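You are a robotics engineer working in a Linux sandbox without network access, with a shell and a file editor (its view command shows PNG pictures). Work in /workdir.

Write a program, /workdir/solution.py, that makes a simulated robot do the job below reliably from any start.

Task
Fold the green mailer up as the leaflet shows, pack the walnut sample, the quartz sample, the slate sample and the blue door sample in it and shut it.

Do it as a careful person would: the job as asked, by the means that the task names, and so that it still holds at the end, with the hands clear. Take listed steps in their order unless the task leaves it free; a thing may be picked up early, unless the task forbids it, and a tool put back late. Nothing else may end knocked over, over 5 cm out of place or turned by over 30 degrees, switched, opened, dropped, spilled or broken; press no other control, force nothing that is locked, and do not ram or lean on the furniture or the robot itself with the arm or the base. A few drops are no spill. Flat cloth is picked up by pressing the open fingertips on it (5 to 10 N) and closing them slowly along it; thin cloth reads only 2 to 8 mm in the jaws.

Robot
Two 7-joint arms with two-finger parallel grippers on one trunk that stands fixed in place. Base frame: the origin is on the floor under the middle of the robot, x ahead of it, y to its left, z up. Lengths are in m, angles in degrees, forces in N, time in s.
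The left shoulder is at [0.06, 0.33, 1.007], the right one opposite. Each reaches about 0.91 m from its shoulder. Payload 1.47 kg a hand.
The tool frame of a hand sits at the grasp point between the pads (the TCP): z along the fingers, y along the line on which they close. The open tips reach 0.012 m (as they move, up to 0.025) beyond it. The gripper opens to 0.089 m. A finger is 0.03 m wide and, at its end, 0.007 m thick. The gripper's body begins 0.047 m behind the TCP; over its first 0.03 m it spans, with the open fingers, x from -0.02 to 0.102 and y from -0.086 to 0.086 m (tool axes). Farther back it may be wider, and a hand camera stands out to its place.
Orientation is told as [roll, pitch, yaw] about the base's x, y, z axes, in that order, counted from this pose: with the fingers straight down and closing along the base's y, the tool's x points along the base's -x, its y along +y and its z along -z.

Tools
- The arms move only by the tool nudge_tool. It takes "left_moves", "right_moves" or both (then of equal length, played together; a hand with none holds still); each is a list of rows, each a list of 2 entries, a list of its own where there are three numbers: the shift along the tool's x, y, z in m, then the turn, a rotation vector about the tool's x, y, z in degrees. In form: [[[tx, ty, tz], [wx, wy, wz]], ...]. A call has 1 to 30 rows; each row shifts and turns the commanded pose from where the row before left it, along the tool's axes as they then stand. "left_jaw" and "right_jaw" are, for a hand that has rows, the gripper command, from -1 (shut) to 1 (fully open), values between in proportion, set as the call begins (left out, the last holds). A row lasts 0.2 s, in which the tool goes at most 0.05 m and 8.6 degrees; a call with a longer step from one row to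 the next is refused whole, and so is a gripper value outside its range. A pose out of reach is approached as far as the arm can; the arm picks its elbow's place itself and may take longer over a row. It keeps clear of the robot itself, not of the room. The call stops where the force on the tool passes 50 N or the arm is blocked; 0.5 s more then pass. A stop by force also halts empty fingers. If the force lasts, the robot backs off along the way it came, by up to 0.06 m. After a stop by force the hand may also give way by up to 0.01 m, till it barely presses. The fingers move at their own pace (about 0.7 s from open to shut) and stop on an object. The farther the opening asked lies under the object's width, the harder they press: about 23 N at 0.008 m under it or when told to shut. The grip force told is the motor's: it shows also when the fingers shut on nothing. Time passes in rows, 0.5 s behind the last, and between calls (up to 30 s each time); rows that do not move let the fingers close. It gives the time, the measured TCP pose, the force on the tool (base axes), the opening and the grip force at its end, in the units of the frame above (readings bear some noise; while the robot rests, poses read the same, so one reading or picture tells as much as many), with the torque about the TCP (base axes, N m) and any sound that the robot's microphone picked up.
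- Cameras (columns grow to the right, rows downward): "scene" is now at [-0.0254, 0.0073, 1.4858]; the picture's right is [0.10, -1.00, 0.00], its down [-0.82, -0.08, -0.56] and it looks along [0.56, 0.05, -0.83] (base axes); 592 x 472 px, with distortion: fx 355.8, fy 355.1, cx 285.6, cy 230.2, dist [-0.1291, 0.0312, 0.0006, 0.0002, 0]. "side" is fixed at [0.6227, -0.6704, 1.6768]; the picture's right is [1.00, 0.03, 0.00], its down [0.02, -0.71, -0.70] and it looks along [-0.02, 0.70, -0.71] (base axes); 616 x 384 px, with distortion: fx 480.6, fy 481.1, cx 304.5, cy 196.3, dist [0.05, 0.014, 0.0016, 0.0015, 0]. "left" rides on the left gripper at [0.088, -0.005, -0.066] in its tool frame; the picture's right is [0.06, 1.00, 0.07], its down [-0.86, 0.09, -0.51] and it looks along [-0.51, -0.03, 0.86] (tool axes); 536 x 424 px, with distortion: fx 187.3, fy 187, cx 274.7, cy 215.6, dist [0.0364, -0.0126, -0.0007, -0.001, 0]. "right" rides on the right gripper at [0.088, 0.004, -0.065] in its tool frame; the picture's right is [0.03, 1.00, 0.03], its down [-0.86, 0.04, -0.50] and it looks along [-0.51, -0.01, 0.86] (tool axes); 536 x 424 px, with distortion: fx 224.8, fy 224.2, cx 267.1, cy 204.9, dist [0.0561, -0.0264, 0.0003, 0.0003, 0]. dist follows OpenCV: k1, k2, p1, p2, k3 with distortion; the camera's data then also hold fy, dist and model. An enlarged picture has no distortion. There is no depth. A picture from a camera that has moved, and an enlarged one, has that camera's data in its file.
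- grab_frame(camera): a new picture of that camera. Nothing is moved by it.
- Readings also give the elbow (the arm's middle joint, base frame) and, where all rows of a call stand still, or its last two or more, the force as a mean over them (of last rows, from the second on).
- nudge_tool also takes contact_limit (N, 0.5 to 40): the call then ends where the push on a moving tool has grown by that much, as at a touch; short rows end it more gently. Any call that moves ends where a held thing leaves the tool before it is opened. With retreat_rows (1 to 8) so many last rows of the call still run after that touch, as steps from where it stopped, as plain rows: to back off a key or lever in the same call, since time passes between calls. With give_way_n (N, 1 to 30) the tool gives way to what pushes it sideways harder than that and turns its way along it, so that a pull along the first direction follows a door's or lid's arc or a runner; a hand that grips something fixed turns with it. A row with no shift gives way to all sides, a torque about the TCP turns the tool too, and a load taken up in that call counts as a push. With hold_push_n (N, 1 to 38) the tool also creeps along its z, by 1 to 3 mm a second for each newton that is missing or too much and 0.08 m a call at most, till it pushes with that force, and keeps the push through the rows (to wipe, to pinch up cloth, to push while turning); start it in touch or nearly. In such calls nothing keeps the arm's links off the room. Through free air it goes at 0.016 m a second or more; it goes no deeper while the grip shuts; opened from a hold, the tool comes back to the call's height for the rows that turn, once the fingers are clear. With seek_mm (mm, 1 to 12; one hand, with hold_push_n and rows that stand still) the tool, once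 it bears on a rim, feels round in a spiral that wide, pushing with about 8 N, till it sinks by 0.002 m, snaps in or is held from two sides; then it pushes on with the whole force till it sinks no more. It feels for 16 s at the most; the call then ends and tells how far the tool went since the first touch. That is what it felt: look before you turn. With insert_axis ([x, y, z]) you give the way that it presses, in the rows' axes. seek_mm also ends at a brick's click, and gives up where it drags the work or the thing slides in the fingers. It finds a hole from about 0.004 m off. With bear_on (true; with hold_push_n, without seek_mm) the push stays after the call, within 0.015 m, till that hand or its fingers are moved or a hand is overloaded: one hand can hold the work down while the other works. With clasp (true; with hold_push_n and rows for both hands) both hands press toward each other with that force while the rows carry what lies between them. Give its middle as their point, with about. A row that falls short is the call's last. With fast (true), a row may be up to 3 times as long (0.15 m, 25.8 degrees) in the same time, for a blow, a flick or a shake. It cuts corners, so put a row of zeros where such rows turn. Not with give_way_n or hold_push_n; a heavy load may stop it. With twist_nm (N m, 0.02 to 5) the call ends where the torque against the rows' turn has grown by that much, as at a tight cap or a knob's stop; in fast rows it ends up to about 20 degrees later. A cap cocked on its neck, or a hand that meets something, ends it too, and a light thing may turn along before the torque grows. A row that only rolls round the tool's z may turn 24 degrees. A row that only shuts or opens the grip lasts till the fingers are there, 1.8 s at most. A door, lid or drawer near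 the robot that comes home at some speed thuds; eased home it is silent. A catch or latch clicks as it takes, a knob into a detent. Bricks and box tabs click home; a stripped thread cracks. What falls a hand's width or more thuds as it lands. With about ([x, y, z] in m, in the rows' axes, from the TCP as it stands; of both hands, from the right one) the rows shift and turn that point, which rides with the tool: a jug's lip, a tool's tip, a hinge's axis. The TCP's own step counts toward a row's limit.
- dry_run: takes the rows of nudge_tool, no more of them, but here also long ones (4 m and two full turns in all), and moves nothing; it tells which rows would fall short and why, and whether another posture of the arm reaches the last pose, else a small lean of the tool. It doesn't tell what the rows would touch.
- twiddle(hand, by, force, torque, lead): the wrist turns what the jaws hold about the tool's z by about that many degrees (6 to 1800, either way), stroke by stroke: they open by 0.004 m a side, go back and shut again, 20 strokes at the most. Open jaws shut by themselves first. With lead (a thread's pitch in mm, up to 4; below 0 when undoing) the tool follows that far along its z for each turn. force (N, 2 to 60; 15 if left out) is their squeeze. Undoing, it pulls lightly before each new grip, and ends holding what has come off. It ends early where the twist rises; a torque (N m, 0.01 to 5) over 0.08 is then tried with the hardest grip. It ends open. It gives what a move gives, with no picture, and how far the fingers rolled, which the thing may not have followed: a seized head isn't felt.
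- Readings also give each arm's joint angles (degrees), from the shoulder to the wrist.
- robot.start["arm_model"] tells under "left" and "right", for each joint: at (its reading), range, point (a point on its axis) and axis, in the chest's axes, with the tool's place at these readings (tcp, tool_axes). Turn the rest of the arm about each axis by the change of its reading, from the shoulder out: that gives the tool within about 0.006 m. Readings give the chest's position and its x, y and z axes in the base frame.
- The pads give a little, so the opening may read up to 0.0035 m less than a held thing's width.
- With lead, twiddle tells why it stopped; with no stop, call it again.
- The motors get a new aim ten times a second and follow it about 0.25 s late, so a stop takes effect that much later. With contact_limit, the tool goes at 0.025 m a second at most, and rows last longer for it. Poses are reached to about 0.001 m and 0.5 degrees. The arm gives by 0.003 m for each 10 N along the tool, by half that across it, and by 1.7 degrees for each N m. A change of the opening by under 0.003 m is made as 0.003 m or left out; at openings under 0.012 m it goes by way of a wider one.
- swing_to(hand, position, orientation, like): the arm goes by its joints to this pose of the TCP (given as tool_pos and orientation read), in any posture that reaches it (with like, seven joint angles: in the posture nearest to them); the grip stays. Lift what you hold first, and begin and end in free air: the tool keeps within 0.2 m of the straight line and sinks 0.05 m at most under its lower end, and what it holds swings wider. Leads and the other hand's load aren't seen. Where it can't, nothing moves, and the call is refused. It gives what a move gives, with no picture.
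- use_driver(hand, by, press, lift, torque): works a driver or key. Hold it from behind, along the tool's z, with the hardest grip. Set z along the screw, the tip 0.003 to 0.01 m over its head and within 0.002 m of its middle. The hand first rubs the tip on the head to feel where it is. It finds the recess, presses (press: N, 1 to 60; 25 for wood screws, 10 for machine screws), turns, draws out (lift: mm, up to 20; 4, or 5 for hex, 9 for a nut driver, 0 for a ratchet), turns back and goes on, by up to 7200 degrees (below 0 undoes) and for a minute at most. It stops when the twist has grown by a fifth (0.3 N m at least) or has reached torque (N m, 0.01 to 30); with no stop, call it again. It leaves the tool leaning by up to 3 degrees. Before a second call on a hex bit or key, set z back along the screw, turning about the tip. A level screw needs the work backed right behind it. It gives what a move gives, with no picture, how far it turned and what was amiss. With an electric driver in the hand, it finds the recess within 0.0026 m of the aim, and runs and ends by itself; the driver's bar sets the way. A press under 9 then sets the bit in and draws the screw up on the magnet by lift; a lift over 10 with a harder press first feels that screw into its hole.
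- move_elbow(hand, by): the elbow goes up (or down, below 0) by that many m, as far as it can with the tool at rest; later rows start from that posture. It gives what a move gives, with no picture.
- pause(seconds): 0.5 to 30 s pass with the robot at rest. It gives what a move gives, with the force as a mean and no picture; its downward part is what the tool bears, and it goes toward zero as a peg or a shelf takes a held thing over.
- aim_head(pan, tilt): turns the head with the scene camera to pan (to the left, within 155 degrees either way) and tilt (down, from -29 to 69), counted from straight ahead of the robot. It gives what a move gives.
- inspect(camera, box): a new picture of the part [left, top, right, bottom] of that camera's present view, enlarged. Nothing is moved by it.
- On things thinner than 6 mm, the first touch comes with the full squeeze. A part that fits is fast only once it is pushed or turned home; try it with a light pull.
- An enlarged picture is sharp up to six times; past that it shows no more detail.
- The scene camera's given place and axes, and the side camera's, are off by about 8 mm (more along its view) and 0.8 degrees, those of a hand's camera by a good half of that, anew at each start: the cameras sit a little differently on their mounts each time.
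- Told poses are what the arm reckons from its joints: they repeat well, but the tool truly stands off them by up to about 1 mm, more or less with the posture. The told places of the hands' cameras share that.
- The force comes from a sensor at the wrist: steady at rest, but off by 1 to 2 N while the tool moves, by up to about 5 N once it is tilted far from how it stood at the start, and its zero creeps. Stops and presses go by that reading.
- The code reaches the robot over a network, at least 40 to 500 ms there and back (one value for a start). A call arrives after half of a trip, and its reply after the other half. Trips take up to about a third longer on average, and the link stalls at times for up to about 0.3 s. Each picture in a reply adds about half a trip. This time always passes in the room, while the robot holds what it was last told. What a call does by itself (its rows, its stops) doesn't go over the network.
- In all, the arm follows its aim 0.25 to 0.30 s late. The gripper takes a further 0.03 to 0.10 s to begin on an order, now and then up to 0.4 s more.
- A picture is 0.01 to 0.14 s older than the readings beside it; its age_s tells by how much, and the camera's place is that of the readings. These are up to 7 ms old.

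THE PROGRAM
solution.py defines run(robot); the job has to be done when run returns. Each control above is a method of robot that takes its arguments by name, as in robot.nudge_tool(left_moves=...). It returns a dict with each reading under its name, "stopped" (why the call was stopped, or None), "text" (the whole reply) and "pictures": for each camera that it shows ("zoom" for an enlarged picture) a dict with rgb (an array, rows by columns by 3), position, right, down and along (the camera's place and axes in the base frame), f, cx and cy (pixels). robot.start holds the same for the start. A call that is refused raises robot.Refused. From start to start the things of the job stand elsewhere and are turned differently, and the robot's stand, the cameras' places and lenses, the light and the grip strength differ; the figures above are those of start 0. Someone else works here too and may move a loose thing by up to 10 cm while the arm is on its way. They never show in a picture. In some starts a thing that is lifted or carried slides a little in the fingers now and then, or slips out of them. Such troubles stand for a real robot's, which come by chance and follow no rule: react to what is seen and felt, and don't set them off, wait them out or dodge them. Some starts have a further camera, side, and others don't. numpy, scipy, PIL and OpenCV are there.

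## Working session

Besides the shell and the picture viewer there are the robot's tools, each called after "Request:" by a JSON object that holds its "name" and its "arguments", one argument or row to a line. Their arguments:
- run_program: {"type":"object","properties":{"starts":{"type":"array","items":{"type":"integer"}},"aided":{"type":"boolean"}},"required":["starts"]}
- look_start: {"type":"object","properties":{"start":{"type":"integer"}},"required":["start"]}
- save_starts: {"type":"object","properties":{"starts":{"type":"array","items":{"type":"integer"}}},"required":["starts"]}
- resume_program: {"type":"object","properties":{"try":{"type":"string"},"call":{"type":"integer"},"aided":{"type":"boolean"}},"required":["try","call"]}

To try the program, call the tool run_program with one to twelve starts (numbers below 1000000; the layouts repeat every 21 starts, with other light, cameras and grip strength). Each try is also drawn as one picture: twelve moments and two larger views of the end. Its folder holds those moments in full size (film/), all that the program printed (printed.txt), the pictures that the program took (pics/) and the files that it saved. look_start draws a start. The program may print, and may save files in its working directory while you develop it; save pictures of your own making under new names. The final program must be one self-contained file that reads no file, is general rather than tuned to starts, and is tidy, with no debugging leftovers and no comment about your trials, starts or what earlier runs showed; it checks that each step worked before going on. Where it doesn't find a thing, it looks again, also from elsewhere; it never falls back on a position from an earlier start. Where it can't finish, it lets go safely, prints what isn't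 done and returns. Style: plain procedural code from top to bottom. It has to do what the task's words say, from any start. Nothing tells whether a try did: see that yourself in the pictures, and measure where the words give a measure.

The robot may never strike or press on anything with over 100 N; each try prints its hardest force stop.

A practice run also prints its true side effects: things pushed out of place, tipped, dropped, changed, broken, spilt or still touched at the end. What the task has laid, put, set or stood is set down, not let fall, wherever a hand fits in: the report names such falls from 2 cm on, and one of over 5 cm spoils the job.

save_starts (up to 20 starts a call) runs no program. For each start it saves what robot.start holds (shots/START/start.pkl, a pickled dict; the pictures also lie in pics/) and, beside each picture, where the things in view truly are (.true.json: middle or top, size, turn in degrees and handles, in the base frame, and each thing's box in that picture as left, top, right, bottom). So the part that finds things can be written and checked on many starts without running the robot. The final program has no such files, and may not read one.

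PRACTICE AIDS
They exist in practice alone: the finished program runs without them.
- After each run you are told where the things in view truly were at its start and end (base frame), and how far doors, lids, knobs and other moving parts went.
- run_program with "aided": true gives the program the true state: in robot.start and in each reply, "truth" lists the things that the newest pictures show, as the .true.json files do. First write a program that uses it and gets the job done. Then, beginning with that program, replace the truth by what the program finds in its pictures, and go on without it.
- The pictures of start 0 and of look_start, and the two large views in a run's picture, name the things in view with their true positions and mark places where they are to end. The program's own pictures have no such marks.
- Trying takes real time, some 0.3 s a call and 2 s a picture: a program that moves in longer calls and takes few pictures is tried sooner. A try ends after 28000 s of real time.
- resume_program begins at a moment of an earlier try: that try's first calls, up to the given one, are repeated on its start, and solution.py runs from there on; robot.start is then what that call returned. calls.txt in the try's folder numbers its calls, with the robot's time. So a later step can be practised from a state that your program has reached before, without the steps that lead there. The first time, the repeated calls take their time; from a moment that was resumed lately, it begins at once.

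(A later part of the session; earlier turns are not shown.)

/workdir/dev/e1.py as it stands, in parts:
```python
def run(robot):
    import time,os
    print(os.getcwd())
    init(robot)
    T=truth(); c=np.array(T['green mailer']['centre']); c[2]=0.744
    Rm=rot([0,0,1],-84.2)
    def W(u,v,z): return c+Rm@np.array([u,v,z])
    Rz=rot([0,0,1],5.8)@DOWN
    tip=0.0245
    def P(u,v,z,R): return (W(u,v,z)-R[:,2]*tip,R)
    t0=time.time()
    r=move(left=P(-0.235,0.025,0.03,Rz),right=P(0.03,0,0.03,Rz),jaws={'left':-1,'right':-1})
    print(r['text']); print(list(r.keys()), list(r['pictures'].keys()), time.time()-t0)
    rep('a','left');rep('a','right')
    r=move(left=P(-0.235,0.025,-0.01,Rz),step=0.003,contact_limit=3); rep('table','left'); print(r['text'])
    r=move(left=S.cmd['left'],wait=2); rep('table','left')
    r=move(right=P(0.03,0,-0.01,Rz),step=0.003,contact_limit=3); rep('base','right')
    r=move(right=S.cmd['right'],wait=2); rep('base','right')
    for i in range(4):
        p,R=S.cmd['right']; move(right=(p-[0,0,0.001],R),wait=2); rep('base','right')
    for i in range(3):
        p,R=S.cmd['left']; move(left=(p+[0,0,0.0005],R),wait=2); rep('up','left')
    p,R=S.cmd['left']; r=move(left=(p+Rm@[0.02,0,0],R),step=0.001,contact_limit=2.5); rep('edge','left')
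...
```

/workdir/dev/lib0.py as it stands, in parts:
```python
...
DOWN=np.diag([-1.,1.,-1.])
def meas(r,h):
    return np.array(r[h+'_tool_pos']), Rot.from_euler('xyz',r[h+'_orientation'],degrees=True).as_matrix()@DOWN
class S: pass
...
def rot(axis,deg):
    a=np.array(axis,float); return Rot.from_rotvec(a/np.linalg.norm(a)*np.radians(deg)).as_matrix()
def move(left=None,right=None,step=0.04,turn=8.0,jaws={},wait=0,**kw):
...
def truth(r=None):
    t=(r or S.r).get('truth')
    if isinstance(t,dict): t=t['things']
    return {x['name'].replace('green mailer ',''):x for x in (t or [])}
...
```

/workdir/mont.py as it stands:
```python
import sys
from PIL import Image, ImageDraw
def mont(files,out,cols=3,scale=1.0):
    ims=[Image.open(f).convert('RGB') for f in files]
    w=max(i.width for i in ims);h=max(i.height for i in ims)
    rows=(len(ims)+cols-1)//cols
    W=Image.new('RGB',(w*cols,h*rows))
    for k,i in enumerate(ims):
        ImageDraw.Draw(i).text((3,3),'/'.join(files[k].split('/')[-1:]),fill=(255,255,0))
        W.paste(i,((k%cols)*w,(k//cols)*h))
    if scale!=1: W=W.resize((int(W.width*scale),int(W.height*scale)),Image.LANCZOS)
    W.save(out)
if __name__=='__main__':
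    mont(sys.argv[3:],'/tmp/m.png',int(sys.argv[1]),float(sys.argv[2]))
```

```bash
cd /workdir && cat >> dev/lib0.py <<'E'
def fk(h,q):
    m=S.model[h]; R=np.eye(3); t=np.zeros(3); ax=[]; pt=[]
    for i in range(7):
        a=np.array(m['axis'][i]); p=np.array(m['point'][i])
        ax.append(R@a); pt.append(R@p+t+S.chest)
        Ri=rot(a,q[i]-m['at'][i]); t=t+R@(p-Ri@p); R=R@Ri
    return R@np.array(m['tcp'])+t+S.chest, R@np.array(m['tool_axes']).T, np.array(ax), np.array(pt)
def ik(h,pose,q0,pull=None,n=60):
    q=np.array(q0,float); rg=np.array(S.model[h]['range'])
    for it in range(n):
        p,R,ax,pt=fk(h,q)
        e=np.r_[pose[0]-p,0.3*Rot.from_matrix(pose[1]@R.T).as_rotvec()]
        J=np.vstack([np.cross(ax,p-pt).T,0.3*ax.T])
        Ji=J.T@np.linalg.inv(J@J.T+1e-4*np.eye(6))
        d=Ji@e
        if pull is not None and it<n-10: d+=0.3*(np.eye(7)-Ji@J)@np.radians(pull-q)
        d=np.degrees(d); d*=min(1,20/(np.abs(d).max()+1e-9))
        q=np.clip(q+d,rg[:,0]+2,rg[:,1]-2)
    return q,np.linalg.norm(e)
def euler(R): return Rot.from_matrix(R@DOWN).as_euler('xyz',degrees=True)
def swing(h,pose,like=None):
    kw={} if like is None else {'like':[float(x) for x in like]}
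    S.r=S.robot.swing_to(hand=h,position=pose[0].tolist(),orientation=euler(pose[1]).tolist(),**kw)
    S.cmd[h]=pose
    if S.r['stopped']: print('SWING STOP',S.r['stopped'])
SHORT={'left ':'L','right ':'R','inner wall':'in','wall top':'top','outer wall':'out','back ear':'be','front ear':'fe','lid wing':'wg','back wall':'B','front wall':'F'}
def angles():
    T=truth(); o=[]
    for k,v in sorted(T.items()):
        if 'now' in v:
            for a,b in SHORT.items(): k=k.replace(a,b)
            if abs(v['now'])>0.4: o.append(f"{k}={v['now']:g}")
    m=T.get('green mailer')
    return ' '.join(o)+(f" |{m['centre']} {m['yaw']:g} {m['tilt']:g}" if m else '')
def rep(tag,h):
    p,R=meas(S.r,h)
    warn=[l[:90] for l in S.r['text'].split('\n') if 'reach' in l or 'sound' in l or 'heard' in l]
    print(tag,h[0],p,'e',np.round((p-S.cmd[h][0])*1000,1),'F',S.r[h+'_ft_force'],angles(),*warn,file=LOG,flush=True)
LOG=open('log.txt','w')
def init(robot):
    S.robot=robot; S.r=robot.start
    S.cmd={h:meas(S.r,h) for h in ('left','right')}
    import pickle
    S.model=robot.start.get('arm_model') or pickle.load(open('/workdir/shots/0/start.pkl','rb'))['arm_model']; S.chest=np.array(S.r['chest position'])
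E
python3 - <<'E'
s=open('/workdir/dev/e1.py').read()
s=s.replace("Rz=rot([0,0,1],5.8)@DOWN","Rz=rot([0,0,1],185.8)@DOWN")
s=s.replace("    r=move(left=P(-0.235,0.025,0.03","    swing('left',P(-0.235,0.025,0.15,Rz),[0,0,0,110,0,60,0]);swing('right',P(0.2,0,0.15,Rz),[45,0,0,110,0,60,0]);print(S.r['text'],file=LOG)\n    r=move(left=P(-0.235,0.025,0.03")
s=s.replace("; print(r['text'])","").replace("print(r['text']); print(list(r.keys()), list(r['pictures'].keys()), time.time()-t0)","print(r['text'],file=LOG)")
open('/workdir/dev/e1.py','w').write(s)
E
cat dev/lib0.py dev/e1.py > solution.py
```

```text
(no output)
```

Request:
{"name": "run_program", "arguments": {
  "starts": [0],
  "aided": true
}}

```text
start 0: the program ran to its end; ended at 42 s after 26 calls; force stops 0; side effects: sample mailer is still touched; picture: runs/005_start0/film.png
truly, at the start (base frame, m): green mailer middle [0.51, 0.157, 0.746], turned -84.0 degrees; walnut sample middle [0.625, 0.413, 0.752], turned -129.0 degrees; green mailer inside top [0.514, 0.157, 0.747], turned -84.0 degrees; quartz sample middle [0.732, -0.159, 0.752], turned -62.0 degrees; slate sample middle [0.794, -0.055, 0.752], turned 124.0 degrees; blue door sample middle [0.599, 0.499, 0.752], turned 50.0 degrees; green mailer left inner wall middle [0.491, 0.347, 0.746], turned to 0.0 degrees (shut 90.0, open 0.0); green mailer left wall top middle [0.494, 0.316, 0.746], turned to -0.0 degrees (shut 90.0, open 0.0); green mailer left outer wall middle [0.497, 0.284, 0.746], turned to -0.0 degrees (shut 90.0, open 0.0); green mailer left back ear middle [0.577, 0.281, 0.746], turned to 0.0 degrees (shut 90.0, open 0.0); green mailer left front ear middle [0.42, 0.266, 0.746], turned to -0.0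 degrees (shut 90.0, open 0.0); green mailer left lid wing middle [0.658, 0.28, 0.746], turned to 0.0 degrees (shut 90.0, open 0.0); green mailer back wall middle [0.59, 0.165, 0.746], turned to -0.0 degrees (shut 90.0, open 0.0); green mailer front wall middle [0.43, 0.149, 0.746], turned to -0.0 degrees (shut 90.0, open 0.0); green mailer lid middle [0.669, 0.173, 0.746], turned to -0.0 degrees (shut 90.0, open 0.0)
truly, at the end (base frame, m): green mailer middle [0.51, 0.156, 0.746], turned -84.0 degrees; walnut sample middle [0.625, 0.413, 0.752], turned -129.0 degrees; green mailer inside top [0.514, 0.156, 0.747], turned -84.0 degrees; quartz sample middle [0.732, -0.159, 0.752], turned -62.0 degrees; slate sample middle [0.794, -0.055, 0.752], turned 124.0 degrees; blue door sample middle [0.599, 0.499, 0.752], turned 50.0 degrees; green mailer left inner wall middle [0.491, 0.346, 0.746], turned to -0.0 degrees (shut 90.0, open 0.0); green mailer left wall top middle [0.494, 0.315, 0.746], turned to -0.0 degrees (shut 90.0, open 0.0); green mailer front wall middle [0.431, 0.148, 0.746], turned to -0.0 degrees (shut 90.0, open 0.0); green mailer back wall middle [0.591, 0.164, 0.746], turned to -0.0 degrees (shut 90.0, open 0.0); green mailer right outer wall middle [0.523, 0.029, 0.746], turned to 0.0 degrees (shut 90.0, open 0.0); green mailer left outer wall middle [0.497, 0.283, 0.746], turned to 0.0 degrees (shut 90.0, open 0.0); green mailer right front ear middle [0.444, 0.031, 0.746], turned to 0.0 degrees (shut 90.0, open 0.0); green mailer right back ear middle [0.601, 0.047, 0.746], turned to 0.0 degrees (shut 90.0, open 0.0); green mailer left back ear middle [0.577, 0.281, 0.746], turned to 0.0 degrees (shut 90.0, open 0.0); green mailer right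 wall top middle [0.527, -0.003, 0.746], turned to -0.0 degrees (shut 90.0, open 0.0)
truly, parts that move: green mailer left inner wall turns from 90 (shut) to 0 (open) degrees: 0 at the start, 0 to 0 on the way, -0 at the end; green mailer left wall top turns from 90 (shut) to 0 (open) degrees: -0 at the start, -0 to -0 on the way, -0 at the end; green mailer left outer wall turns from 90 (shut) to 0 (open) degrees: -0 at the start, -0 to -0 on the way, 0 at the end; green mailer left back ear turns from 90 (shut) to 0 (open) degrees: 0 at the start, 0 to 0 on the way, 0 at the end; green mailer left front ear turns from 90 (shut) to 0 (open) degrees: -0 at the start, -0 to -0 on the way, -0 at the end; green mailer left lid wing turns from 90 (shut) to 0 (open) degrees: 0 at the start, 0 to 0 on the way, 0 at the end; green mailer back wall turns from 90 (shut) to 0 (open) degrees: -0 at the start, -0 to -0 on the way, -0 at the end; green mailer front wall turns from 90 (shut) to 0 (open) degrees: -0 at the start, -0 to -0 on the way, -0 at the end
/workdir/runs/005_start0
STOP stopped in row 13 (left hand): the force on the tool changed by as much as was asked; the commanded pose now lies on the row's line, as far along as the tool got
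STOP stopped in row 11 (right hand): the force on the tool changed by as much as was asked; the commanded pose now lies on the row's line, as far along as the tool got
STOP stopped in row 14 (left hand): the force on the tool changed by as much as was asked; the commanded pose now lies on the row's line, as far along as the tool got
 |[0.51, 0.156, 0.746] -84 0
64.15069913864136
```

```bash
cd /workdir && cat > last.sh <<'E'
ls -d /workdir/runs/* | sort -V | tail -1
E
cat $(bash last.sh)/log.txt | grep -v -e chest -e width -e grasp -e moment -e head
```

```text
time_s: 7.5
left_tool_pos: [0.5113, 0.3933, 0.9184]
left_orientation: [0.0, 0.1, -174.0]
left_ft_force: [0.0, 0.0, 0.2]
left_joint angles: [-28.4, 0.5, 20.5, 124.8, -0.2, 54.6, -1.9]
left_elbow: [0.114, 0.3381, 1.3]
right_tool_pos: [0.53, -0.0415, 0.9185]
right_orientation: [0.0, -0.2, -174.2]
right_ft_force: [-0.2, -0.3, -0.2]
right_joint angles: [38.0, 18.2, -7.3, 101.9, 2.7, 60.3, 23.9]
right_elbow: [0.1749, -0.249, 1.269]
time_s: 9.4
left_tool_pos: [0.5112, 0.3927, 0.7992]
left_orientation: [0.0, -0.1, -174.1]
left_ft_force: [0.4, -0.2, 0.4]
left_joint angles: [-26.3, 14.0, 18.3, 131.2, -7.5, 35.8, 3.5]
left_elbow: [0.174, 0.3681, 1.2788]
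right_tool_pos: [0.5138, 0.1275, 0.7989]
right_orientation: [0.1, -0.1, -174.5]
right_ft_force: [0.4, 0.4, 0.4]
right_joint angles: [47.2, 44.8, -2.8, 80.0, 2.4, 55.4, 38.4]
right_elbow: [0.227, -0.1529, 1.1781]
left joints allow a turn about the tool's z of: [210.0, -180.0]
right joints allow a turn about the tool's z of: [160.0, -240.0]
a l [0.5112 0.3927 0.7992] e [ 0.1 -0.6  0.7] F [0.4, -0.2, 0.4]  |[0.51, 0.157, 0.746] -84 0
a r [0.5138 0.1275 0.7989] e [0.8 0.3 0.4] F [0.4, 0.4, 0.4]  |[0.51, 0.157, 0.746] -84 0
table l [0.5111 0.3932 0.7683] e [0. 0. 0.] F [0.1, 0.0, 0.4]  |[0.51, 0.157, 0.746] -84 0
table l [0.5111 0.3933 0.7683] e [0.  0.1 0. ] F [-0.2, -0.3, 0.8]  |[0.51, 0.157, 0.746] -84 0
base r [0.5132 0.1275 0.7715] e [0. 0. 0.] F [-0.1, 0.2, 1.1]  |[0.51, 0.157, 0.746] -84 0
base r [0.5132 0.1275 0.7715] e [0. 0. 0.] F [0.3, -0.1, 0.4]  |[0.51, 0.157, 0.746] -84 0
base r [0.5136 0.1268 0.7712] e [ 0.4 -0.7  0.7] F [0.1, 0.8, 2.2]  |[0.51, 0.157, 0.746] -84 0
base r [0.5136 0.1268 0.7711] e [ 0.4 -0.7  1.6] F [-1.0, -0.1, 4.5]  |[0.51, 0.157, 0.746] -84 0
base r [0.5136 0.1268 0.771 ] e [ 0.4 -0.7  2.5] F [-0.3, -0.3, 5.4]  |[0.51, 0.157, 0.746] -84 0
base r [0.5136 0.1268 0.771 ] e [ 0.4 -0.7  3.5] F [-2.2, -1.6, 7.6]  |[0.51, 0.157, 0.746] -84 0
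up l [0.511  0.3933 0.7684] e [-0.1  0.1 -0.4] F [0.0, -0.3, 0.2]  |[0.51, 0.157, 0.746] -84 0
up l [0.5109 0.3932 0.7695] e [-0.2  0.   0.2] F [-0.1, -0.2, 0.5]  |[0.51, 0.157, 0.746] -84 0
up l [0.5109 0.3932 0.7695] e [-0.2  0.  -0.3] F [-0.3, -0.4, 0.1]  |[0.51, 0.157, 0.746] -84 0
edge l [0.5126 0.3824 0.7705] e [0. 0. 0.] F [-0.2, -0.3, 0.3]  |[0.51, 0.156, 0.746] -84 0
edge l [0.5126 0.3826 0.7696] e [ 0.   0.2 -0.9] F [-0.1, 0.3, 0.3]  |[0.51, 0.156, 0.746] -84 0
lift l [0.5125 0.3827 0.7735] e [-0.1  0.4 -1. ] F [-0.3, -0.4, 0.0]  |[0.51, 0.156, 0.746] -84 0
lift l [0.5126 0.3826 0.7776] e [-0.   0.5 -0.9] F [0.2, -0.2, 0.1]  |[0.51, 0.156, 0.746] -84 0
lift l [0.5125 0.3817 0.7817] e [-0.2 -0.1 -0.8] F [0.5, 0.3, 0.3]  |[0.51, 0.156, 0.746] -84 0
lift l [0.5125 0.3817 0.7858] e [-0.2  0.3 -0.7] F [0.3, 0.1, 0.2]  |[0.51, 0.156, 0.746] -84 0
lift l [0.5123 0.3817 0.7896] e [-0.5  0.8 -0.9] F [-0.1, -0.3, -0.1]  |[0.51, 0.156, 0.746] -84 0
```

```bash
cd /workdir && cat runs/005_start0/calls.txt | head -22 | tr '\n' ';'; cat > dev/e2.py <<'E'
def run(robot):
    init(robot)
    c=np.array([0.51,0.156,0.744])
    Rm=rot([0,0,1],-84.2)
    p,R=S.cmd['right']; move(right=(p-[0,0,0.005],R),wait=2); rep('base','right')
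    for i in range(4):
        p,R=S.cmd['left']; move(left=(p+Rm@[0.0007,0,0],R),wait=2); rep('push','left')
        if abs(S.r['left_ft_force'][1])>3: break
    p0,R=S.cmd['left']
    L=0.12
    for a in (2,4,6,9,12,16,20,25,30):
        t=np.radians(a)
        move(left=(p0+Rm@[L*(1-np.cos(t)),0,L*np.sin(t)],R),wait=2,step=0.002); rep('lift %d'%a,'left')
        if a in (6,20): robot.inspect(camera='scene',box=[130,150,230,240]); robot.inspect(camera='left',box=[200,220,350,370])
E
cat dev/lib0.py dev/e2.py > solution.py
```

```text
1 4.0 s swing_to;2 7.5 s swing_to;3 9.4 s nudge_tool;4 12.7 s nudge_tool;5 14.1 s nudge_tool;6 17.1 s nudge_tool;7 18.7 s nudge_tool;8 20.1 s nudge_tool;9 21.4 s nudge_tool;10 22.8 s nudge_tool;11 24.2 s nudge_tool;12 25.6 s nudge_tool;13 26.9 s nudge_tool;14 28.3 s nudge_tool;15 31.8 s nudge_tool;16 33.2 s nudge_tool;17 33.4 s inspect;18 33.7 s inspect;19 35.2 s nudge_tool;20 36.6 s nudge_tool;21 38.0 s nudge_tool;22 39.4 s nudge_tool;
```

Request:
{"name": "resume_program", "arguments": {
  "try": "005_start0",
  "call": 16,
  "aided": true
}}

```text
start 0: the program ran to its end; ended at 59 s after 17 calls; force stops 0; side effects: sample mailer is still touched; picture: runs/006_start0/film.png
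truly, at the start (base frame, m): green mailer middle [0.51, 0.157, 0.746], turned -84.0 degrees; walnut sample middle [0.625, 0.413, 0.752], turned -129.0 degrees; green mailer inside top [0.514, 0.157, 0.747], turned -84.0 degrees; quartz sample middle [0.732, -0.159, 0.752], turned -62.0 degrees; slate sample middle [0.794, -0.055, 0.752], turned 124.0 degrees; blue door sample middle [0.599, 0.499, 0.752], turned 50.0 degrees; green mailer left inner wall middle [0.491, 0.347, 0.746], turned to 0.0 degrees (shut 90.0, open 0.0); green mailer left wall top middle [0.494, 0.316, 0.746], turned to -0.0 degrees (shut 90.0, open 0.0); green mailer left outer wall middle [0.497, 0.284, 0.746], turned to -0.0 degrees (shut 90.0, open 0.0); green mailer left back ear middle [0.577, 0.281, 0.746], turned to 0.0 degrees (shut 90.0, open 0.0); green mailer left front ear middle [0.42, 0.266, 0.746], turned to -0.0 degrees (shut 90.0, open 0.0); green mailer left lid wing middle [0.658, 0.28, 0.746], turned to 0.0 degrees (shut 90.0, open 0.0); green mailer back wall middle [0.59, 0.165, 0.746], turned to -0.0 degrees (shut 90.0, open 0.0); green mailer front wall middle [0.43, 0.149, 0.746], turned to -0.0 degrees (shut 90.0, open 0.0); green mailer lid middle [0.669, 0.173, 0.746], turned to -0.0 degrees (shut 90.0, open 0.0)
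truly, at the end (base frame, m): green mailer middle [0.511, 0.156, 0.746], turned -84.0 degrees; walnut sample middle [0.625, 0.413, 0.752], turned -129.0 degrees; green mailer inside top [0.515, 0.157, 0.747], turned -84.0 degrees; quartz sample middle [0.732, -0.159, 0.752], turned -62.0 degrees; slate sample middle [0.794, -0.055, 0.752], turned 124.0 degrees; blue door sample middle [0.599, 0.499, 0.752], turned 50.0 degrees; green mailer back wall middle [0.591, 0.164, 0.746], turned to 0.0 degrees (shut 90.0, open 0.0); green mailer left inner wall middle [0.491, 0.346, 0.746], turned to -0.2 degrees (shut 90.0, open 0.0); green mailer front wall middle [0.431, 0.148, 0.746], turned to 0.0 degrees (shut 90.0, open 0.0); green mailer left wall top middle [0.494, 0.315, 0.746], turned to -0.1 degrees (shut 90.0, open 0.0); green mailer right outer wall middle [0.524, 0.029, 0.746], turned to 0.0 degrees (shut 90.0, open 0.0); green mailer left outer wall middle [0.498, 0.283, 0.746], turned to 0.4 degrees (shut 90.0, open 0.0); green mailer right back ear middle [0.601, 0.047, 0.746], turned to 0.0 degrees (shut 90.0, open 0.0); green mailer right front ear middle [0.444, 0.031, 0.746], turned to 0.0 degrees (shut 90.0, open 0.0); green mailer right wall top middle [0.527, -0.003, 0.746], turned to -0.0 degrees (shut 90.0, open 0.0); green mailer left back ear middle [0.577, 0.281, 0.746], turned to 0.0 degrees (shut 90.0, open 0.0)
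truly, parts that move: green mailer left inner wall turns from 90 (shut) to 0 (open) degrees: 0 at the start, -0.2 to 7.2 on the way, -0.2 at the end; green mailer left wall top turns from 90 (shut) to 0 (open) degrees: -0 at the start, -0.1 to 8 on the way, -0.1 at the end; green mailer left outer wall turns from 90 (shut) to 0 (open) degrees: -0 at the start, -0 to 12.6 on the way, 0.4 at the end; green mailer left back ear turns from 90 (shut) to 0 (open) degrees: 0 at the start, 0 to 0 on the way, 0 at the end; green mailer left front ear turns from 90 (shut) to 0 (open) degrees: -0 at the start, -0 to -0 on the way, -0 at the end; green mailer left lid wing turns from 90 (shut) to 0 (open) degrees: 0 at the start, 0 to 0 on the way, 0 at the end; green mailer back wall turns from 90 (shut) to 0 (open) degrees: -0 at the start, -0 to -0 on the way, 0 at the end; green mailer front wall turns from 90 (shut) to 0 (open) degrees: -0 at the start, -0 to -0 on the way, 0 at the end
```

```bash
cd /workdir && D=$(bash last.sh); cat $D/log.txt; python3 mont.py 2 0.8 $D/pics/*zoom.png
```

```text
base r [0.514  0.1275 0.771 ] e [0.4 0.4 4.8] F [-2.2, -2.4, 7.4]  |[0.511, 0.156, 0.746] -84 0
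push l [0.5125 0.3825 0.7699] e [-0.2  0.5  0.2] F [-0.2, 2.4, 0.0]  |[0.511, 0.156, 0.746] -84 0
push l [0.5125 0.3825 0.7699] e [-0.2  1.2  0.2] F [0.0, 2.3, -0.2]  |[0.511, 0.156, 0.746] -84 0
push l [0.5125 0.3822 0.7701] e [-0.3  1.6  0.4] F [-0.5, 3.8, 0.0]  |[0.511, 0.156, 0.746] -84 0
lift 2 l [0.5126 0.3819 0.7739] e [-0.2  1.4  0. ] F [-0.5, 3.6, 0.1] Lin=1 Lout=1 Ltop=1.1 |[0.511, 0.156, 0.746] -84 0
lift 4 l [0.5125 0.3817 0.7783] e [-0.3  1.4  0.2] F [-0.1, 3.1, 0.1] Lin=2.1 Lout=2 Ltop=2.3 |[0.511, 0.156, 0.746] -84 0
lift 6 l [0.5129 0.3812 0.7825] e [0.  1.2 0.3] F [0.3, 2.9, -0.2] Lin=2.8 Lout=3.2 Ltop=3 |[0.511, 0.156, 0.746] -84 0
lift 9 l [0.5129 0.38   0.7892] e [-0.1  0.9  0.7] F [-0.5, 2.8, 0.1] Lin=4.3 Lout=5 Ltop=4.6 |[0.511, 0.156, 0.746] -84 0
lift 12 l [0.5127 0.3787 0.7947] e [-0.4  0.7  0.1] F [0.2, 2.8, 0.2] Lin=5.4 Lout=6.6 Ltop=5.8 |[0.511, 0.156, 0.746] -84 0
lift 16 l [0.5132 0.376  0.8032] e [-0.1  0.   0.4] F [0.3, 2.1, 0.5] Lin=6.7 Lout=9.4 Ltop=7.3 |[0.511, 0.156, 0.746] -84 0
lift 20 l [0.5133 0.3733 0.8109] e [-0.2 -0.1  0.2] F [0.2, 0.7, -0.4] Lin=7.2 Lout=12.6 Ltop=8 |[0.511, 0.156, 0.746] -84 0
lift 25 l [0.5138 0.3692 0.82  ] e [-0.1 -0.2 -0.4] F [0.2, -0.3, 0.0]  |[0.511, 0.156, 0.746] -84 0
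lift 30 l [0.5142 0.3645 0.83  ] e [-0.2 -0.1  0.3] F [0.0, -0.2, 0.4]  |[0.511, 0.156, 0.746] -84 0
```

View /tmp/m.png

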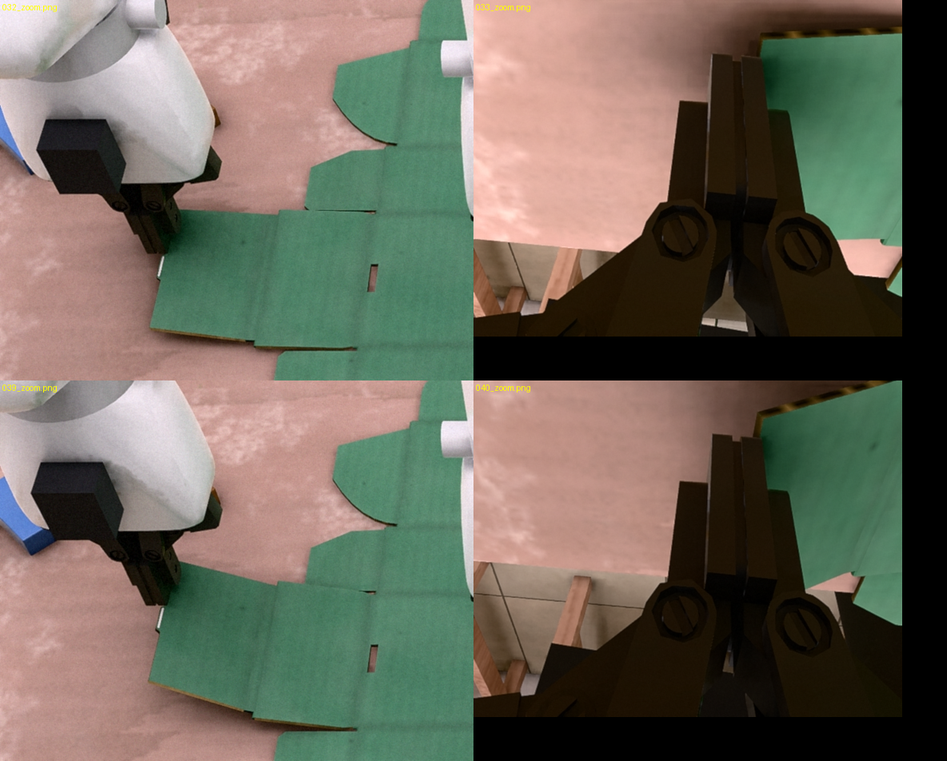

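```bash
cd /workdir && cat >> dev/lib0.py <<'E'
TIP=0.0245
def setframe(c,yaw): S.c=np.array(c,float); S.Rm=rot([0,0,1],yaw)
def W(u,v,z): return S.c+S.Rm@np.array([u,v,z])
def ori(z,x):
    z=np.array(z,float); z/=np.linalg.norm(z); x=np.array(x,float); x-=z*(x@z); x/=np.linalg.norm(x)
    return np.c_[x,np.cross(z,x),z]
def P(u,v,z,O):
    R=S.Rm@O; return (W(u,v,z)-R[:,2]*TIP,R)
def zoom(cam='scene',at=(0,0,0.03),half=0.17):
    pic=S.cams[cam]; d=W(*at)-pic['position']; z=d@pic['along']
    x=pic['cx']+pic['f']*(d@pic['right'])/z; y=pic['cy']+pic['f']*(d@pic['down'])/z; k=half*pic['f']/z
    H,Wd=pic['rgb'].shape[:2]
    S.r=S.robot.inspect(camera=cam,box=[int(max(0,x-k)),int(max(0,y-k*H/Wd)),int(min(Wd,x+k)),int(min(H,y+k*H/Wd))])
def cams(n):
    import pickle; S.cams=pickle.load(open(f'/workdir/shots/{n}/start.pkl','rb'))['pictures']
def rep(tag,h):
    p,R=meas(S.r,h)
    warn=[l[:130] for l in S.r['text'].split('\n') if not any(l.startswith(k) for k in ('time_s','left_','right_','chest','head','left joints','right joints')) and 'times;' not in l]
    print(tag,h[0],np.round(S.Rm.T@(p+R[:,2]*TIP-S.c)*1000,1),'e',np.round(S.Rm.T@(p-S.cmd[h][0])*1000,1),'F',np.round(S.Rm.T@S.r[h+'_ft_force'],1),angles(),*warn,file=LOG,flush=True)
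def pause(t): S.r=S.robot.pause(seconds=t)
E
cat > dev/e3.py <<'E'
def run(robot):
    init(robot); cams(0)
    setframe([0.51,0.157,0.7438],-84.2)
    OL=ori([0.3,0,-1],[-1,0,0]); OR=ori([0,0,-1],[1,0,0])
    swing('left',P(-0.085,0.03,0.12,OL),[0,0,0,110,0,60,0]);swing('right',P(0.06,-0.125,0.12,OR),[45,0,0,110,0,60,0])
    move(left=P(-0.085,0.03,0.012,OL),right=P(0.06,-0.125,0.0007,OR),jaws={'left':-1,'right':-1}); rep('a','left'); rep('a','right')
    move(left=S.cmd['left'],wait=8,hold_push_n=20,bear_on=True); rep('hold','left')
    L=0.0575
    for d in (0.002,0.001,0,-0.001,-0.002,-0.003):
        move(right=P(0.06,-0.0515-L-0.006-d,0.0007,OR),wait=2,step=0.003); rep('push %g'%d,'right')
        if abs(S.r['right_ft_force'][0])>3: break
    rep('hold','left')
    def arc(a):
        t=np.radians(a); return P(0.06,-0.0515-L*np.cos(t)-0.006-d,0.0007+L*np.sin(t),OR)
    for a in (15,30,45,60):
        move(right=[arc(b) for b in range(a-12,a+1,3)],wait=2); rep('arc %d'%a,'right')
    zoom('side')
    def face(a,r=0.04):
        t=np.radians(a); return P(0.06,-0.0515-r*np.cos(t)-0.006-0.0015*np.sin(t),0.0015+r*np.sin(t)-0.0015*np.cos(t),OR)
    for a in (90,110,130,150,170):
        move(right=[face(b) for b in range(90,a+1,10)],wait=3,step=0.01); rep('fold %d'%a,'right')
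        if a==130: zoom('side')
        move(right=[face(b) for b in range(a,89,-10)]+[P(0.06,-0.125,0.03,OR)],wait=2,step=0.015); rep('  rel','right')
        pause(5); rep('  5s','right')
        if a==90:
            pause(20); rep('  25s','right')
            move(right=face(90),wait=3,step=0.01); pause(20); rep('fold 20s','right')
            move(right=[P(0.06,-0.125,0.03,OR)],wait=2,step=0.015); rep('  rel','right')
            pause(5); rep('  5s','right')
    pause(30); rep('  35s','right')
    zoom('side')
E
cat dev/lib0.py dev/e3.py > solution.py
```

```text
(no output)
```

Request:
{"name": "run_program", "arguments": {
  "starts": [0],
  "aided": true
}}

```text
start 0: the program crashed; ended at 4 s after 2 calls; force stops 0; side effects: none; picture: runs/007_start0/film.png
truly, at the start (base frame, m): green mailer middle [0.51, 0.157, 0.746], turned -84.0 degrees; walnut sample middle [0.625, 0.413, 0.752], turned -129.0 degrees; green mailer inside top [0.514, 0.157, 0.747], turned -84.0 degrees; quartz sample middle [0.732, -0.159, 0.752], turned -62.0 degrees; slate sample middle [0.794, -0.055, 0.752], turned 124.0 degrees; blue door sample middle [0.599, 0.499, 0.752], turned 50.0 degrees; green mailer left inner wall middle [0.491, 0.347, 0.746], turned to 0.0 degrees (shut 90.0, open 0.0); green mailer left wall top middle [0.494, 0.316, 0.746], turned to -0.0 degrees (shut 90.0, open 0.0); green mailer left outer wall middle [0.497, 0.284, 0.746], turned to -0.0 degrees (shut 90.0, open 0.0); green mailer left back ear middle [0.577, 0.281, 0.746], turned to 0.0 degrees (shut 90.0, open 0.0); green mailer left front ear middle [0.42, 0.266, 0.746], turned to -0.0 degrees (shut 90.0, open 0.0); green mailer left lid wing middle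 [0.658, 0.28, 0.746], turned to 0.0 degrees (shut 90.0, open 0.0); green mailer back wall middle [0.59, 0.165, 0.746], turned to -0.0 degrees (shut 90.0, open 0.0); green mailer front wall middle [0.43, 0.149, 0.746], turned to -0.0 degrees (shut 90.0, open 0.0); green mailer lid middle [0.669, 0.173, 0.746], turned to -0.0 degrees (shut 90.0, open 0.0)
truly, at the end (base frame, m): green mailer middle [0.51, 0.157, 0.746], turned -84.0 degrees; walnut sample middle [0.625, 0.413, 0.752], turned -129.0 degrees; green mailer inside top [0.514, 0.157, 0.747], turned -84.0 degrees; quartz sample middle [0.732, -0.159, 0.752], turned -62.0 degrees; slate sample middle [0.794, -0.055, 0.752], turned 124.0 degrees; blue door sample middle [0.599, 0.499, 0.752], turned 50.0 degrees; green mailer left outer wall middle [0.497, 0.284, 0.746], turned to -0.0 degrees (shut 90.0, open 0.0); green mailer left back ear middle [0.577, 0.281, 0.746], turned to 0.0 degrees (shut 90.0, open 0.0); green mailer left wall top middle [0.494, 0.316, 0.746], turned to -0.0 degrees (shut 90.0, open 0.0); green mailer left inner wall middle [0.491, 0.347, 0.746], turned to 0.0 degrees (shut 90.0, open 0.0); green mailer back wall middle [0.59, 0.165, 0.746], turned to -0.0 degrees (shut 90.0, open 0.0); green mailer left front ear middle [0.42, 0.266, 0.746], turned to -0.0 degrees (shut 90.0, open 0.0); green mailer left lid wing middle [0.658, 0.28, 0.746], turned to 0.0 degrees (shut 90.0, open 0.0); green mailer front wall middle [0.43, 0.149, 0.746], turned to -0.0 degrees (shut 90.0, open 0.0); green mailer lid middle [0.669, 0.173, 0.746], turned to -0.0 degrees (shut 90.0, open 0.0); green mailer right back ear middle [0.6, 0.048, 0.746], turned to 0.0 degrees (shut 90.0, open 0.0)
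truly, parts that move: green mailer left inner wall turns from 90 (shut) to 0 (open) degrees: 0 at the start, 0 to 0 on the way, 0 at the end; green mailer left wall top turns from 90 (shut) to 0 (open) degrees: -0 at the start, -0 to -0 on the way, -0 at the end; green mailer left outer wall turns from 90 (shut) to 0 (open) degrees: -0 at the start, -0 to -0 on the way, -0 at the end; green mailer left back ear turns from 90 (shut) to 0 (open) degrees: 0 at the start, 0 to 0 on the way, 0 at the end; green mailer left front ear turns from 90 (shut) to 0 (open) degrees: -0 at the start, -0 to -0 on the way, -0 at the end; green mailer left lid wing turns from 90 (shut) to 0 (open) degrees: 0 at the start, 0 to 0 on the way, 0 at the end; green mailer back wall turns from 90 (shut) to 0 (open) degrees: -0 at the start, -0 to -0 on the way, -0 at the end; green mailer front wall turns from 90 (shut) to 0 (open) degrees: -0 at the start, -0 to -0 on the way, -0 at the end
Traceback (most recent call last):
  File "solution.py", line 120, in run
    swing('left',P(-0.085,0.03,0.12,OL),[0,0,0,110,0,60,0]);swing('right',P(0.06,-0.125,0.12,OR),[45,0,0,110,0,60,0])
                                                            ~~~~~^^^^^^^^^^^^^^^^^^^^^^^^^^^^^^^^^^^^^^^^^^^^^^^^^^^^
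  File "solution.py", line 74, in swing
    S.r=S.robot.swing_to(hand=h,position=pose[0].tolist(),orientation=euler(pose[1]).tolist(),**kw)
        ~~~~~~~~~~~~~~~~^^^^^^^^^^^^^^^^^^^^^^^^^^^^^^^^^^^^^^^^^^^^^^^^^^^^^^^^^^^^^^^^^^^^^^^^^^^
Refused: it found no way there; nothing moved
```

```bash
cd /workdir && D=$(bash last.sh); cat $D/log.txt; python3 mont.py 3 0.8 $D/pics/*zoom.png
```

```text
Traceback (most recent call last):
  File "/workdir/mont.py", line 14, in <module>
    mont(sys.argv[3:],'/tmp/m.png',int(sys.argv[1]),float(sys.argv[2]))
    ~~~~^^^^^^^^^^^^^^^^^^^^^^^^^^^^^^^^^^^^^^^^^^^^^^^^^^^^^^^^^^^^^^^
  File "/workdir/mont.py", line 4, in mont
    ims=[Image.open(f).convert('RGB') for f in files]
         ~~~~~~~~~~^^^
FileNotFoundError: [Errno 2] No such file or directory: '/workdir/runs/007_start0/pics/*zoom.png'
```

View /tmp/m.png

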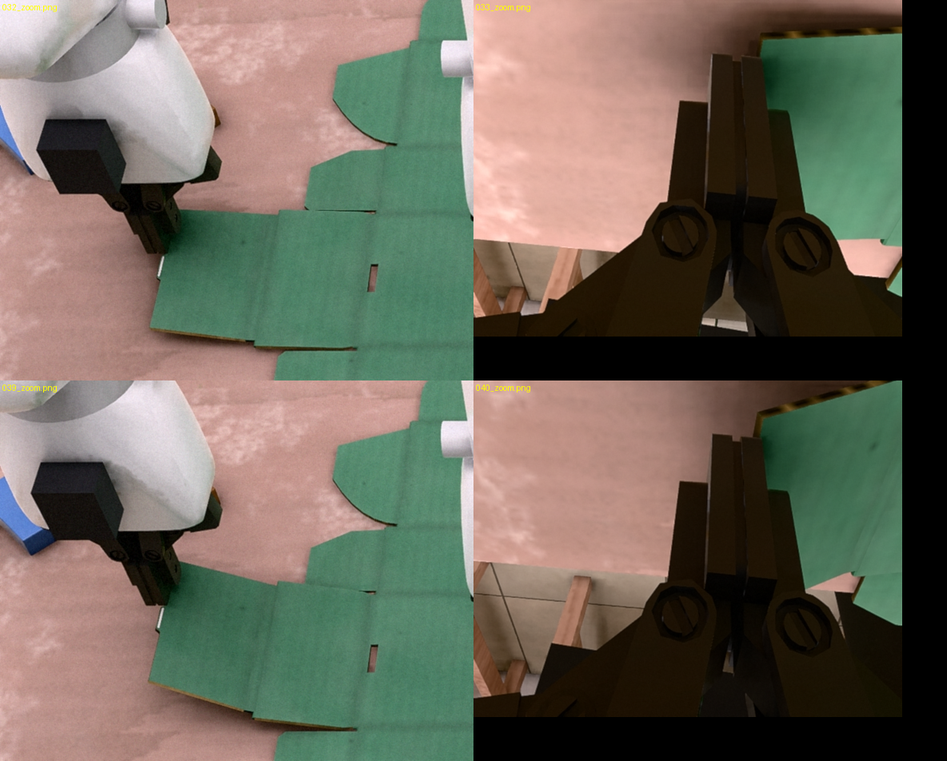

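```bash
cd /workdir
sed -i "s/swing('right',P(0.06,-0.125,0.12,OR),\[45,0,0,110,0,60,0\])/swing('right',P(0.3,0,0.15,ori([0,0,-1],[1,1,0])),[45,0,0,110,0,60,0]); move(right=P(0.06,-0.125,0.1,OR)); print(S.r['text'],file=LOG)/" dev/e3.py; cat dev/lib0.py dev/e3.py > solution.py
```

```text
(no output)
```

Request:
{"name": "run_program", "arguments": {
  "starts": [0],
  "aided": true
}}

```text
start 0: the program ran to its end; ended at 176 s after 39 calls; force stops 0; side effects: sample mailer is still touched; sample mailer left side is still touched; picture: runs/008_start0/film.png
truly, at the start (base frame, m): green mailer middle [0.51, 0.157, 0.746], turned -84.0 degrees; walnut sample middle [0.625, 0.413, 0.752], turned -129.0 degrees; green mailer inside top [0.514, 0.157, 0.747], turned -84.0 degrees; quartz sample middle [0.732, -0.159, 0.752], turned -62.0 degrees; slate sample middle [0.794, -0.055, 0.752], turned 124.0 degrees; blue door sample middle [0.599, 0.499, 0.752], turned 50.0 degrees; green mailer left inner wall middle [0.491, 0.347, 0.746], turned to 0.0 degrees (shut 90.0, open 0.0); green mailer left wall top middle [0.494, 0.316, 0.746], turned to -0.0 degrees (shut 90.0, open 0.0); green mailer left outer wall middle [0.497, 0.284, 0.746], turned to -0.0 degrees (shut 90.0, open 0.0); green mailer left back ear middle [0.577, 0.281, 0.746], turned to 0.0 degrees (shut 90.0, open 0.0); green mailer left front ear middle [0.42, 0.266, 0.746], turned to -0.0 degrees (shut 90.0, open 0.0); green mailer left lid wing middle [0.658, 0.28, 0.746], turned to 0.0 degrees (shut 90.0, open 0.0); green mailer back wall middle [0.59, 0.165, 0.746], turned to -0.0 degrees (shut 90.0, open 0.0); green mailer front wall middle [0.43, 0.149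, 0.746], turned to -0.0 degrees (shut 90.0, open 0.0); green mailer lid middle [0.669, 0.173, 0.746], turned to -0.0 degrees (shut 90.0, open 0.0)
truly, at the end (base frame, m): green mailer middle [0.514, 0.155, 0.746], turned -85.0 degrees; walnut sample middle [0.625, 0.413, 0.752], turned -129.0 degrees; green mailer inside top [0.518, 0.155, 0.747], turned -85.0 degrees; quartz sample middle [0.732, -0.159, 0.752], turned -62.0 degrees; slate sample middle [0.794, -0.055, 0.752], turned 124.0 degrees; blue door sample middle [0.599, 0.499, 0.752], turned 50.0 degrees; green mailer left outer wall middle [0.503, 0.282, 0.746], turned to 0.0 degrees (shut 90.0, open 0.0); green mailer left back ear middle [0.583, 0.279, 0.746], turned to 0.0 degrees (shut 90.0, open 0.0); green mailer left wall top middle [0.5, 0.314, 0.746], turned to -0.0 degrees (shut 90.0, open 0.0); green mailer right front ear middle [0.445, 0.031, 0.746], turned to 0.0 degrees (shut 90.0, open 0.0); green mailer front wall middle [0.434, 0.148, 0.746], turned to -0.0 degrees (shut 90.0, open 0.0); green mailer back wall middle [0.594, 0.162, 0.746], turned to 0.0 degrees (shut 90.0, open 0.0); green mailer left inner wall middle [0.498, 0.345, 0.746], turned to -0.0 degrees (shut 90.0, open 0.0); green mailer left front ear middle [0.425, 0.265, 0.746], turned to 0.0 degrees (shut 90.0, open 0.0); green mailer left lid wing middle [0.664, 0.276, 0.746], turned to 0.0 degrees (shut 90.0, open 0.0); green mailer right outer wall middle [0.525, 0.028, 0.746], turned to -0.0 degrees (shut 90.0, open 0.0)
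truly, parts that move: green mailer left inner wall turns from 90 (shut) to 0 (open) degrees: 0 at the start, 0 to 0 on the way, -0 at the end; green mailer left wall top turns from 90 (shut) to 0 (open) degrees: -0 at the start, -0 to -0 on the way, -0 at the end; green mailer left outer wall turns from 90 (shut) to 0 (open) degrees: -0 at the start, -0 to -0 on the way, 0 at the end; green mailer left back ear turns from 90 (shut) to 0 (open) degrees: 0 at the start, 0 to 0 on the way, 0 at the end; green mailer left front ear turns from 90 (shut) to 0 (open) degrees: -0 at the start, -0 to -0 on the way, 0 at the end; green mailer left lid wing turns from 90 (shut) to 0 (open) degrees: 0 at the start, 0 to 0 on the way, 0 at the end; green mailer back wall turns from 90 (shut) to 0 (open) degrees: -0 at the start, -0 to -0 on the way, 0 at the end; green mailer front wall turns from 90 (shut) to 0 (open) degrees: -0 at the start, -0 to -0 on the way, -0 at the end
```

```bash
cd /workdir && D=$(bash last.sh); cat $D/log.txt| grep -v -e chest -e width -e grasp -e moment -e head; python3 mont.py 3 0.8 $D/pics/*zoom.png
```

```text
time_s: 8.6
left_tool_pos: [0.5304, 0.2519, 0.8875]
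left_orientation: [0.2, -16.8, -84.4]
left_ft_force: [0.2, -0.5, 0.1]
left_joint angles: [44.5, 7.5, -42.2, 125.3, 28.7, 50.1, 79.5]
left_elbow: [0.14, 0.3011, 1.292]
right_tool_pos: [0.3912, 0.0849, 0.8683]
right_orientation: [0.1, 0.0, 95.8]
right_ft_force: [0.0, 0.2, 0.2]
right_joint angles: [67.2, 18.6, -17.1, 111.0, 6.9, 51.5, 130.7]
right_elbow: [0.1289, -0.206, 1.2692]
right joints allow a turn about the tool's z of: [50.0, -320.0]
a l [-84.9  30.6  12.2] e [0.1 0.6 0.1] F [ 0.5 -0.1  0.6]  |[0.51, 0.157, 0.746] -84 0
a r [  60.3 -125.2    1. ] e [ 0.3 -0.1  0.3] F [-0.1 -0.1  0.2]  |[0.51, 0.157, 0.746] -84 0
hold l [-83.1  31.5   6.4] e [ 1.9  1.4 -5.6] F [-3.  -7.  18.7]  |[0.511, 0.156, 0.746] -84 0
push 0.002 r [  60.4 -117.5    1. ] e [ 0.3 -0.5  0.3] F [-0.3  0.1  0. ]  |[0.512, 0.156, 0.746] -84 0
push 0.001 r [  60.5 -116.5    1.2] e [ 0.4 -0.5  0.5] F [-0.1  0.  -0.2]  |[0.512, 0.156, 0.746] -84 0
push 0 r [  60.3 -115.     0.9] e [0.3 0.  0.2] F [0.  0.2 0. ]  |[0.512, 0.156, 0.746] -84 0
push -0.001 r [  60.3 -114.3    1.2] e [ 0.3 -0.3  0.5] F [ 0.3  0.2 -0.2]  |[0.512, 0.156, 0.746] -84 0
push -0.002 r [  60.  -113.3    2. ] e [-0.  -0.2  1.3] F [ 0.1 -1.1  2.5]  |[0.512, 0.156, 0.746] -84 0
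push -0.003 r [  59.9 -112.9    2.1] e [-0.1 -0.8  1.4] F [ 0.2 -1.6  2.7]  |[0.512, 0.156, 0.746] -84 0
hold l [-82.9  31.9   6.3] e [ 2.2  1.7 -5.7] F [-2.8 -6.4 19.4]  |[0.512, 0.156, 0.746] -84 0
arc 15 r [  60.2 -110.1   16. ] e [ 0.2 -0.   0.4] F [-0.4  0.   0.1]  |[0.512, 0.156, 0.746] -84 0
arc 30 r [  59.9 -104.2   30.1] e [-0.1  0.1  0.7] F [-0.1 -0.2 -0.1]  |[0.512, 0.156, 0.746] -84 0
arc 45 r [ 60.7 -95.1  41.8] e [0.6 0.1 0.4] F [ 0.   0.2 -0.2]  |[0.512, 0.156, 0.746] -85 0
arc 60 r [ 60.3 -83.3  50.6] e [0.3 0.  0.1] F [-0.1  0.2 -0.4]  |[0.512, 0.156, 0.746] -85 0
fold 90 r [ 60.1 -59.4  42. ] e [ 0.1 -0.4  0.5] F [-0.2  0.  -0.2]  |[0.512, 0.156, 0.746] -85 0
  rel r [  60.  -124.8   30.6] e [-0.   0.2  0.6] F [-0.1  0.1 -0.1]  |[0.512, 0.156, 0.746] -85 0
  5s r [  60.  -124.7   30.6] e [0.  0.3 0.6] F [-0.2 -0.2 -0.2]  |[0.512, 0.156, 0.746] -85 0
  25s r [  59.9 -124.7   30.6] e [-0.1  0.3  0.6] F [-0.3 -0.2 -0.3]  |[0.513, 0.156, 0.746] -85 0
fold 20s r [ 60.6 -59.4  41.9] e [ 0.5 -0.3  0.4] F [-0.1  0.1 -0.3]  |[0.513, 0.155, 0.746] -85 0
  rel r [  60.2 -125.4   30.2] e [ 0.1 -0.3  0.2] F [-0.1 -0.1 -0.1]  |[0.513, 0.155, 0.746] -85 0
  5s r [  60.2 -125.3   30.2] e [ 0.2 -0.2  0.2] F [-0.2 -0.3 -0.1]  |[0.513, 0.155, 0.746] -85 0
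fold 110 r [ 60.  -45.9  39.7] e [-0.  -0.7  0.1] F [ 0.   0.3 -0.3]  |[0.513, 0.155, 0.746] -85 0
  rel r [  60.3 -125.9   29.9] e [ 0.3 -0.8 -0.1] F [ 0.3  0.1 -0.2]  |[0.513, 0.155, 0.746] -85 0
  5s r [  60.3 -125.8   29.8] e [ 0.3 -0.7 -0.2] F [ 0.2  0.1 -0.3]  |[0.514, 0.155, 0.746] -85 0
fold 130 r [ 60.3 -33.6  32.8] e [ 0.2 -0.6 -0.3] F [-0.2  0.5 -0.4]  |[0.514, 0.155, 0.746] -85 0
  rel r [  60.4 -125.5   29.9] e [ 0.3 -0.4 -0.1] F [-0.2  0.1  0. ]  |[0.514, 0.155, 0.746] -85 0
  5s r [  60.3 -125.4   29.9] e [ 0.2 -0.3 -0.1] F [-0.2  0.3  0.2]  |[0.514, 0.155, 0.746] -85 0
fold 150 r [ 60.7 -24.6  22.4] e [ 0.6 -0.9 -0.4] F [-0.1  0.4 -0.4]  |[0.514, 0.155, 0.746] -85 0
  rel r [  60.1 -126.    29.5] e [ 0.1 -0.9 -0.5] F [-0.1 -0.1  0.2]  |[0.514, 0.155, 0.746] -85 0
  5s r [  60.  -125.8   29.4] e [-0.  -0.8 -0.6] F [0.  0.2 0.1]  |[0.514, 0.155, 0.746] -85 0
fold 170 r [ 59.7 -19.1   8.5] e [-0.3 -0.7 -1.4] F [-0.1  0.2  0.2]  |[0.514, 0.155, 0.746] -85 0
  rel r [  60.5 -125.6   29.3] e [ 0.4 -0.5 -0.7] F [-0.1  0.1 -0.1]  |[0.514, 0.155, 0.746] -85 0
  5s r [  60.4 -125.6   29.2] e [ 0.3 -0.5 -0.8] F [ 0.1  0.3 -0.2]  |[0.514, 0.155, 0.746] -85 0
  35s r [  60.4 -125.5   29.2] e [ 0.3 -0.4 -0.8] F [-0.1  0.7 -0.3]  |[0.514, 0.155, 0.746] -85 0
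```

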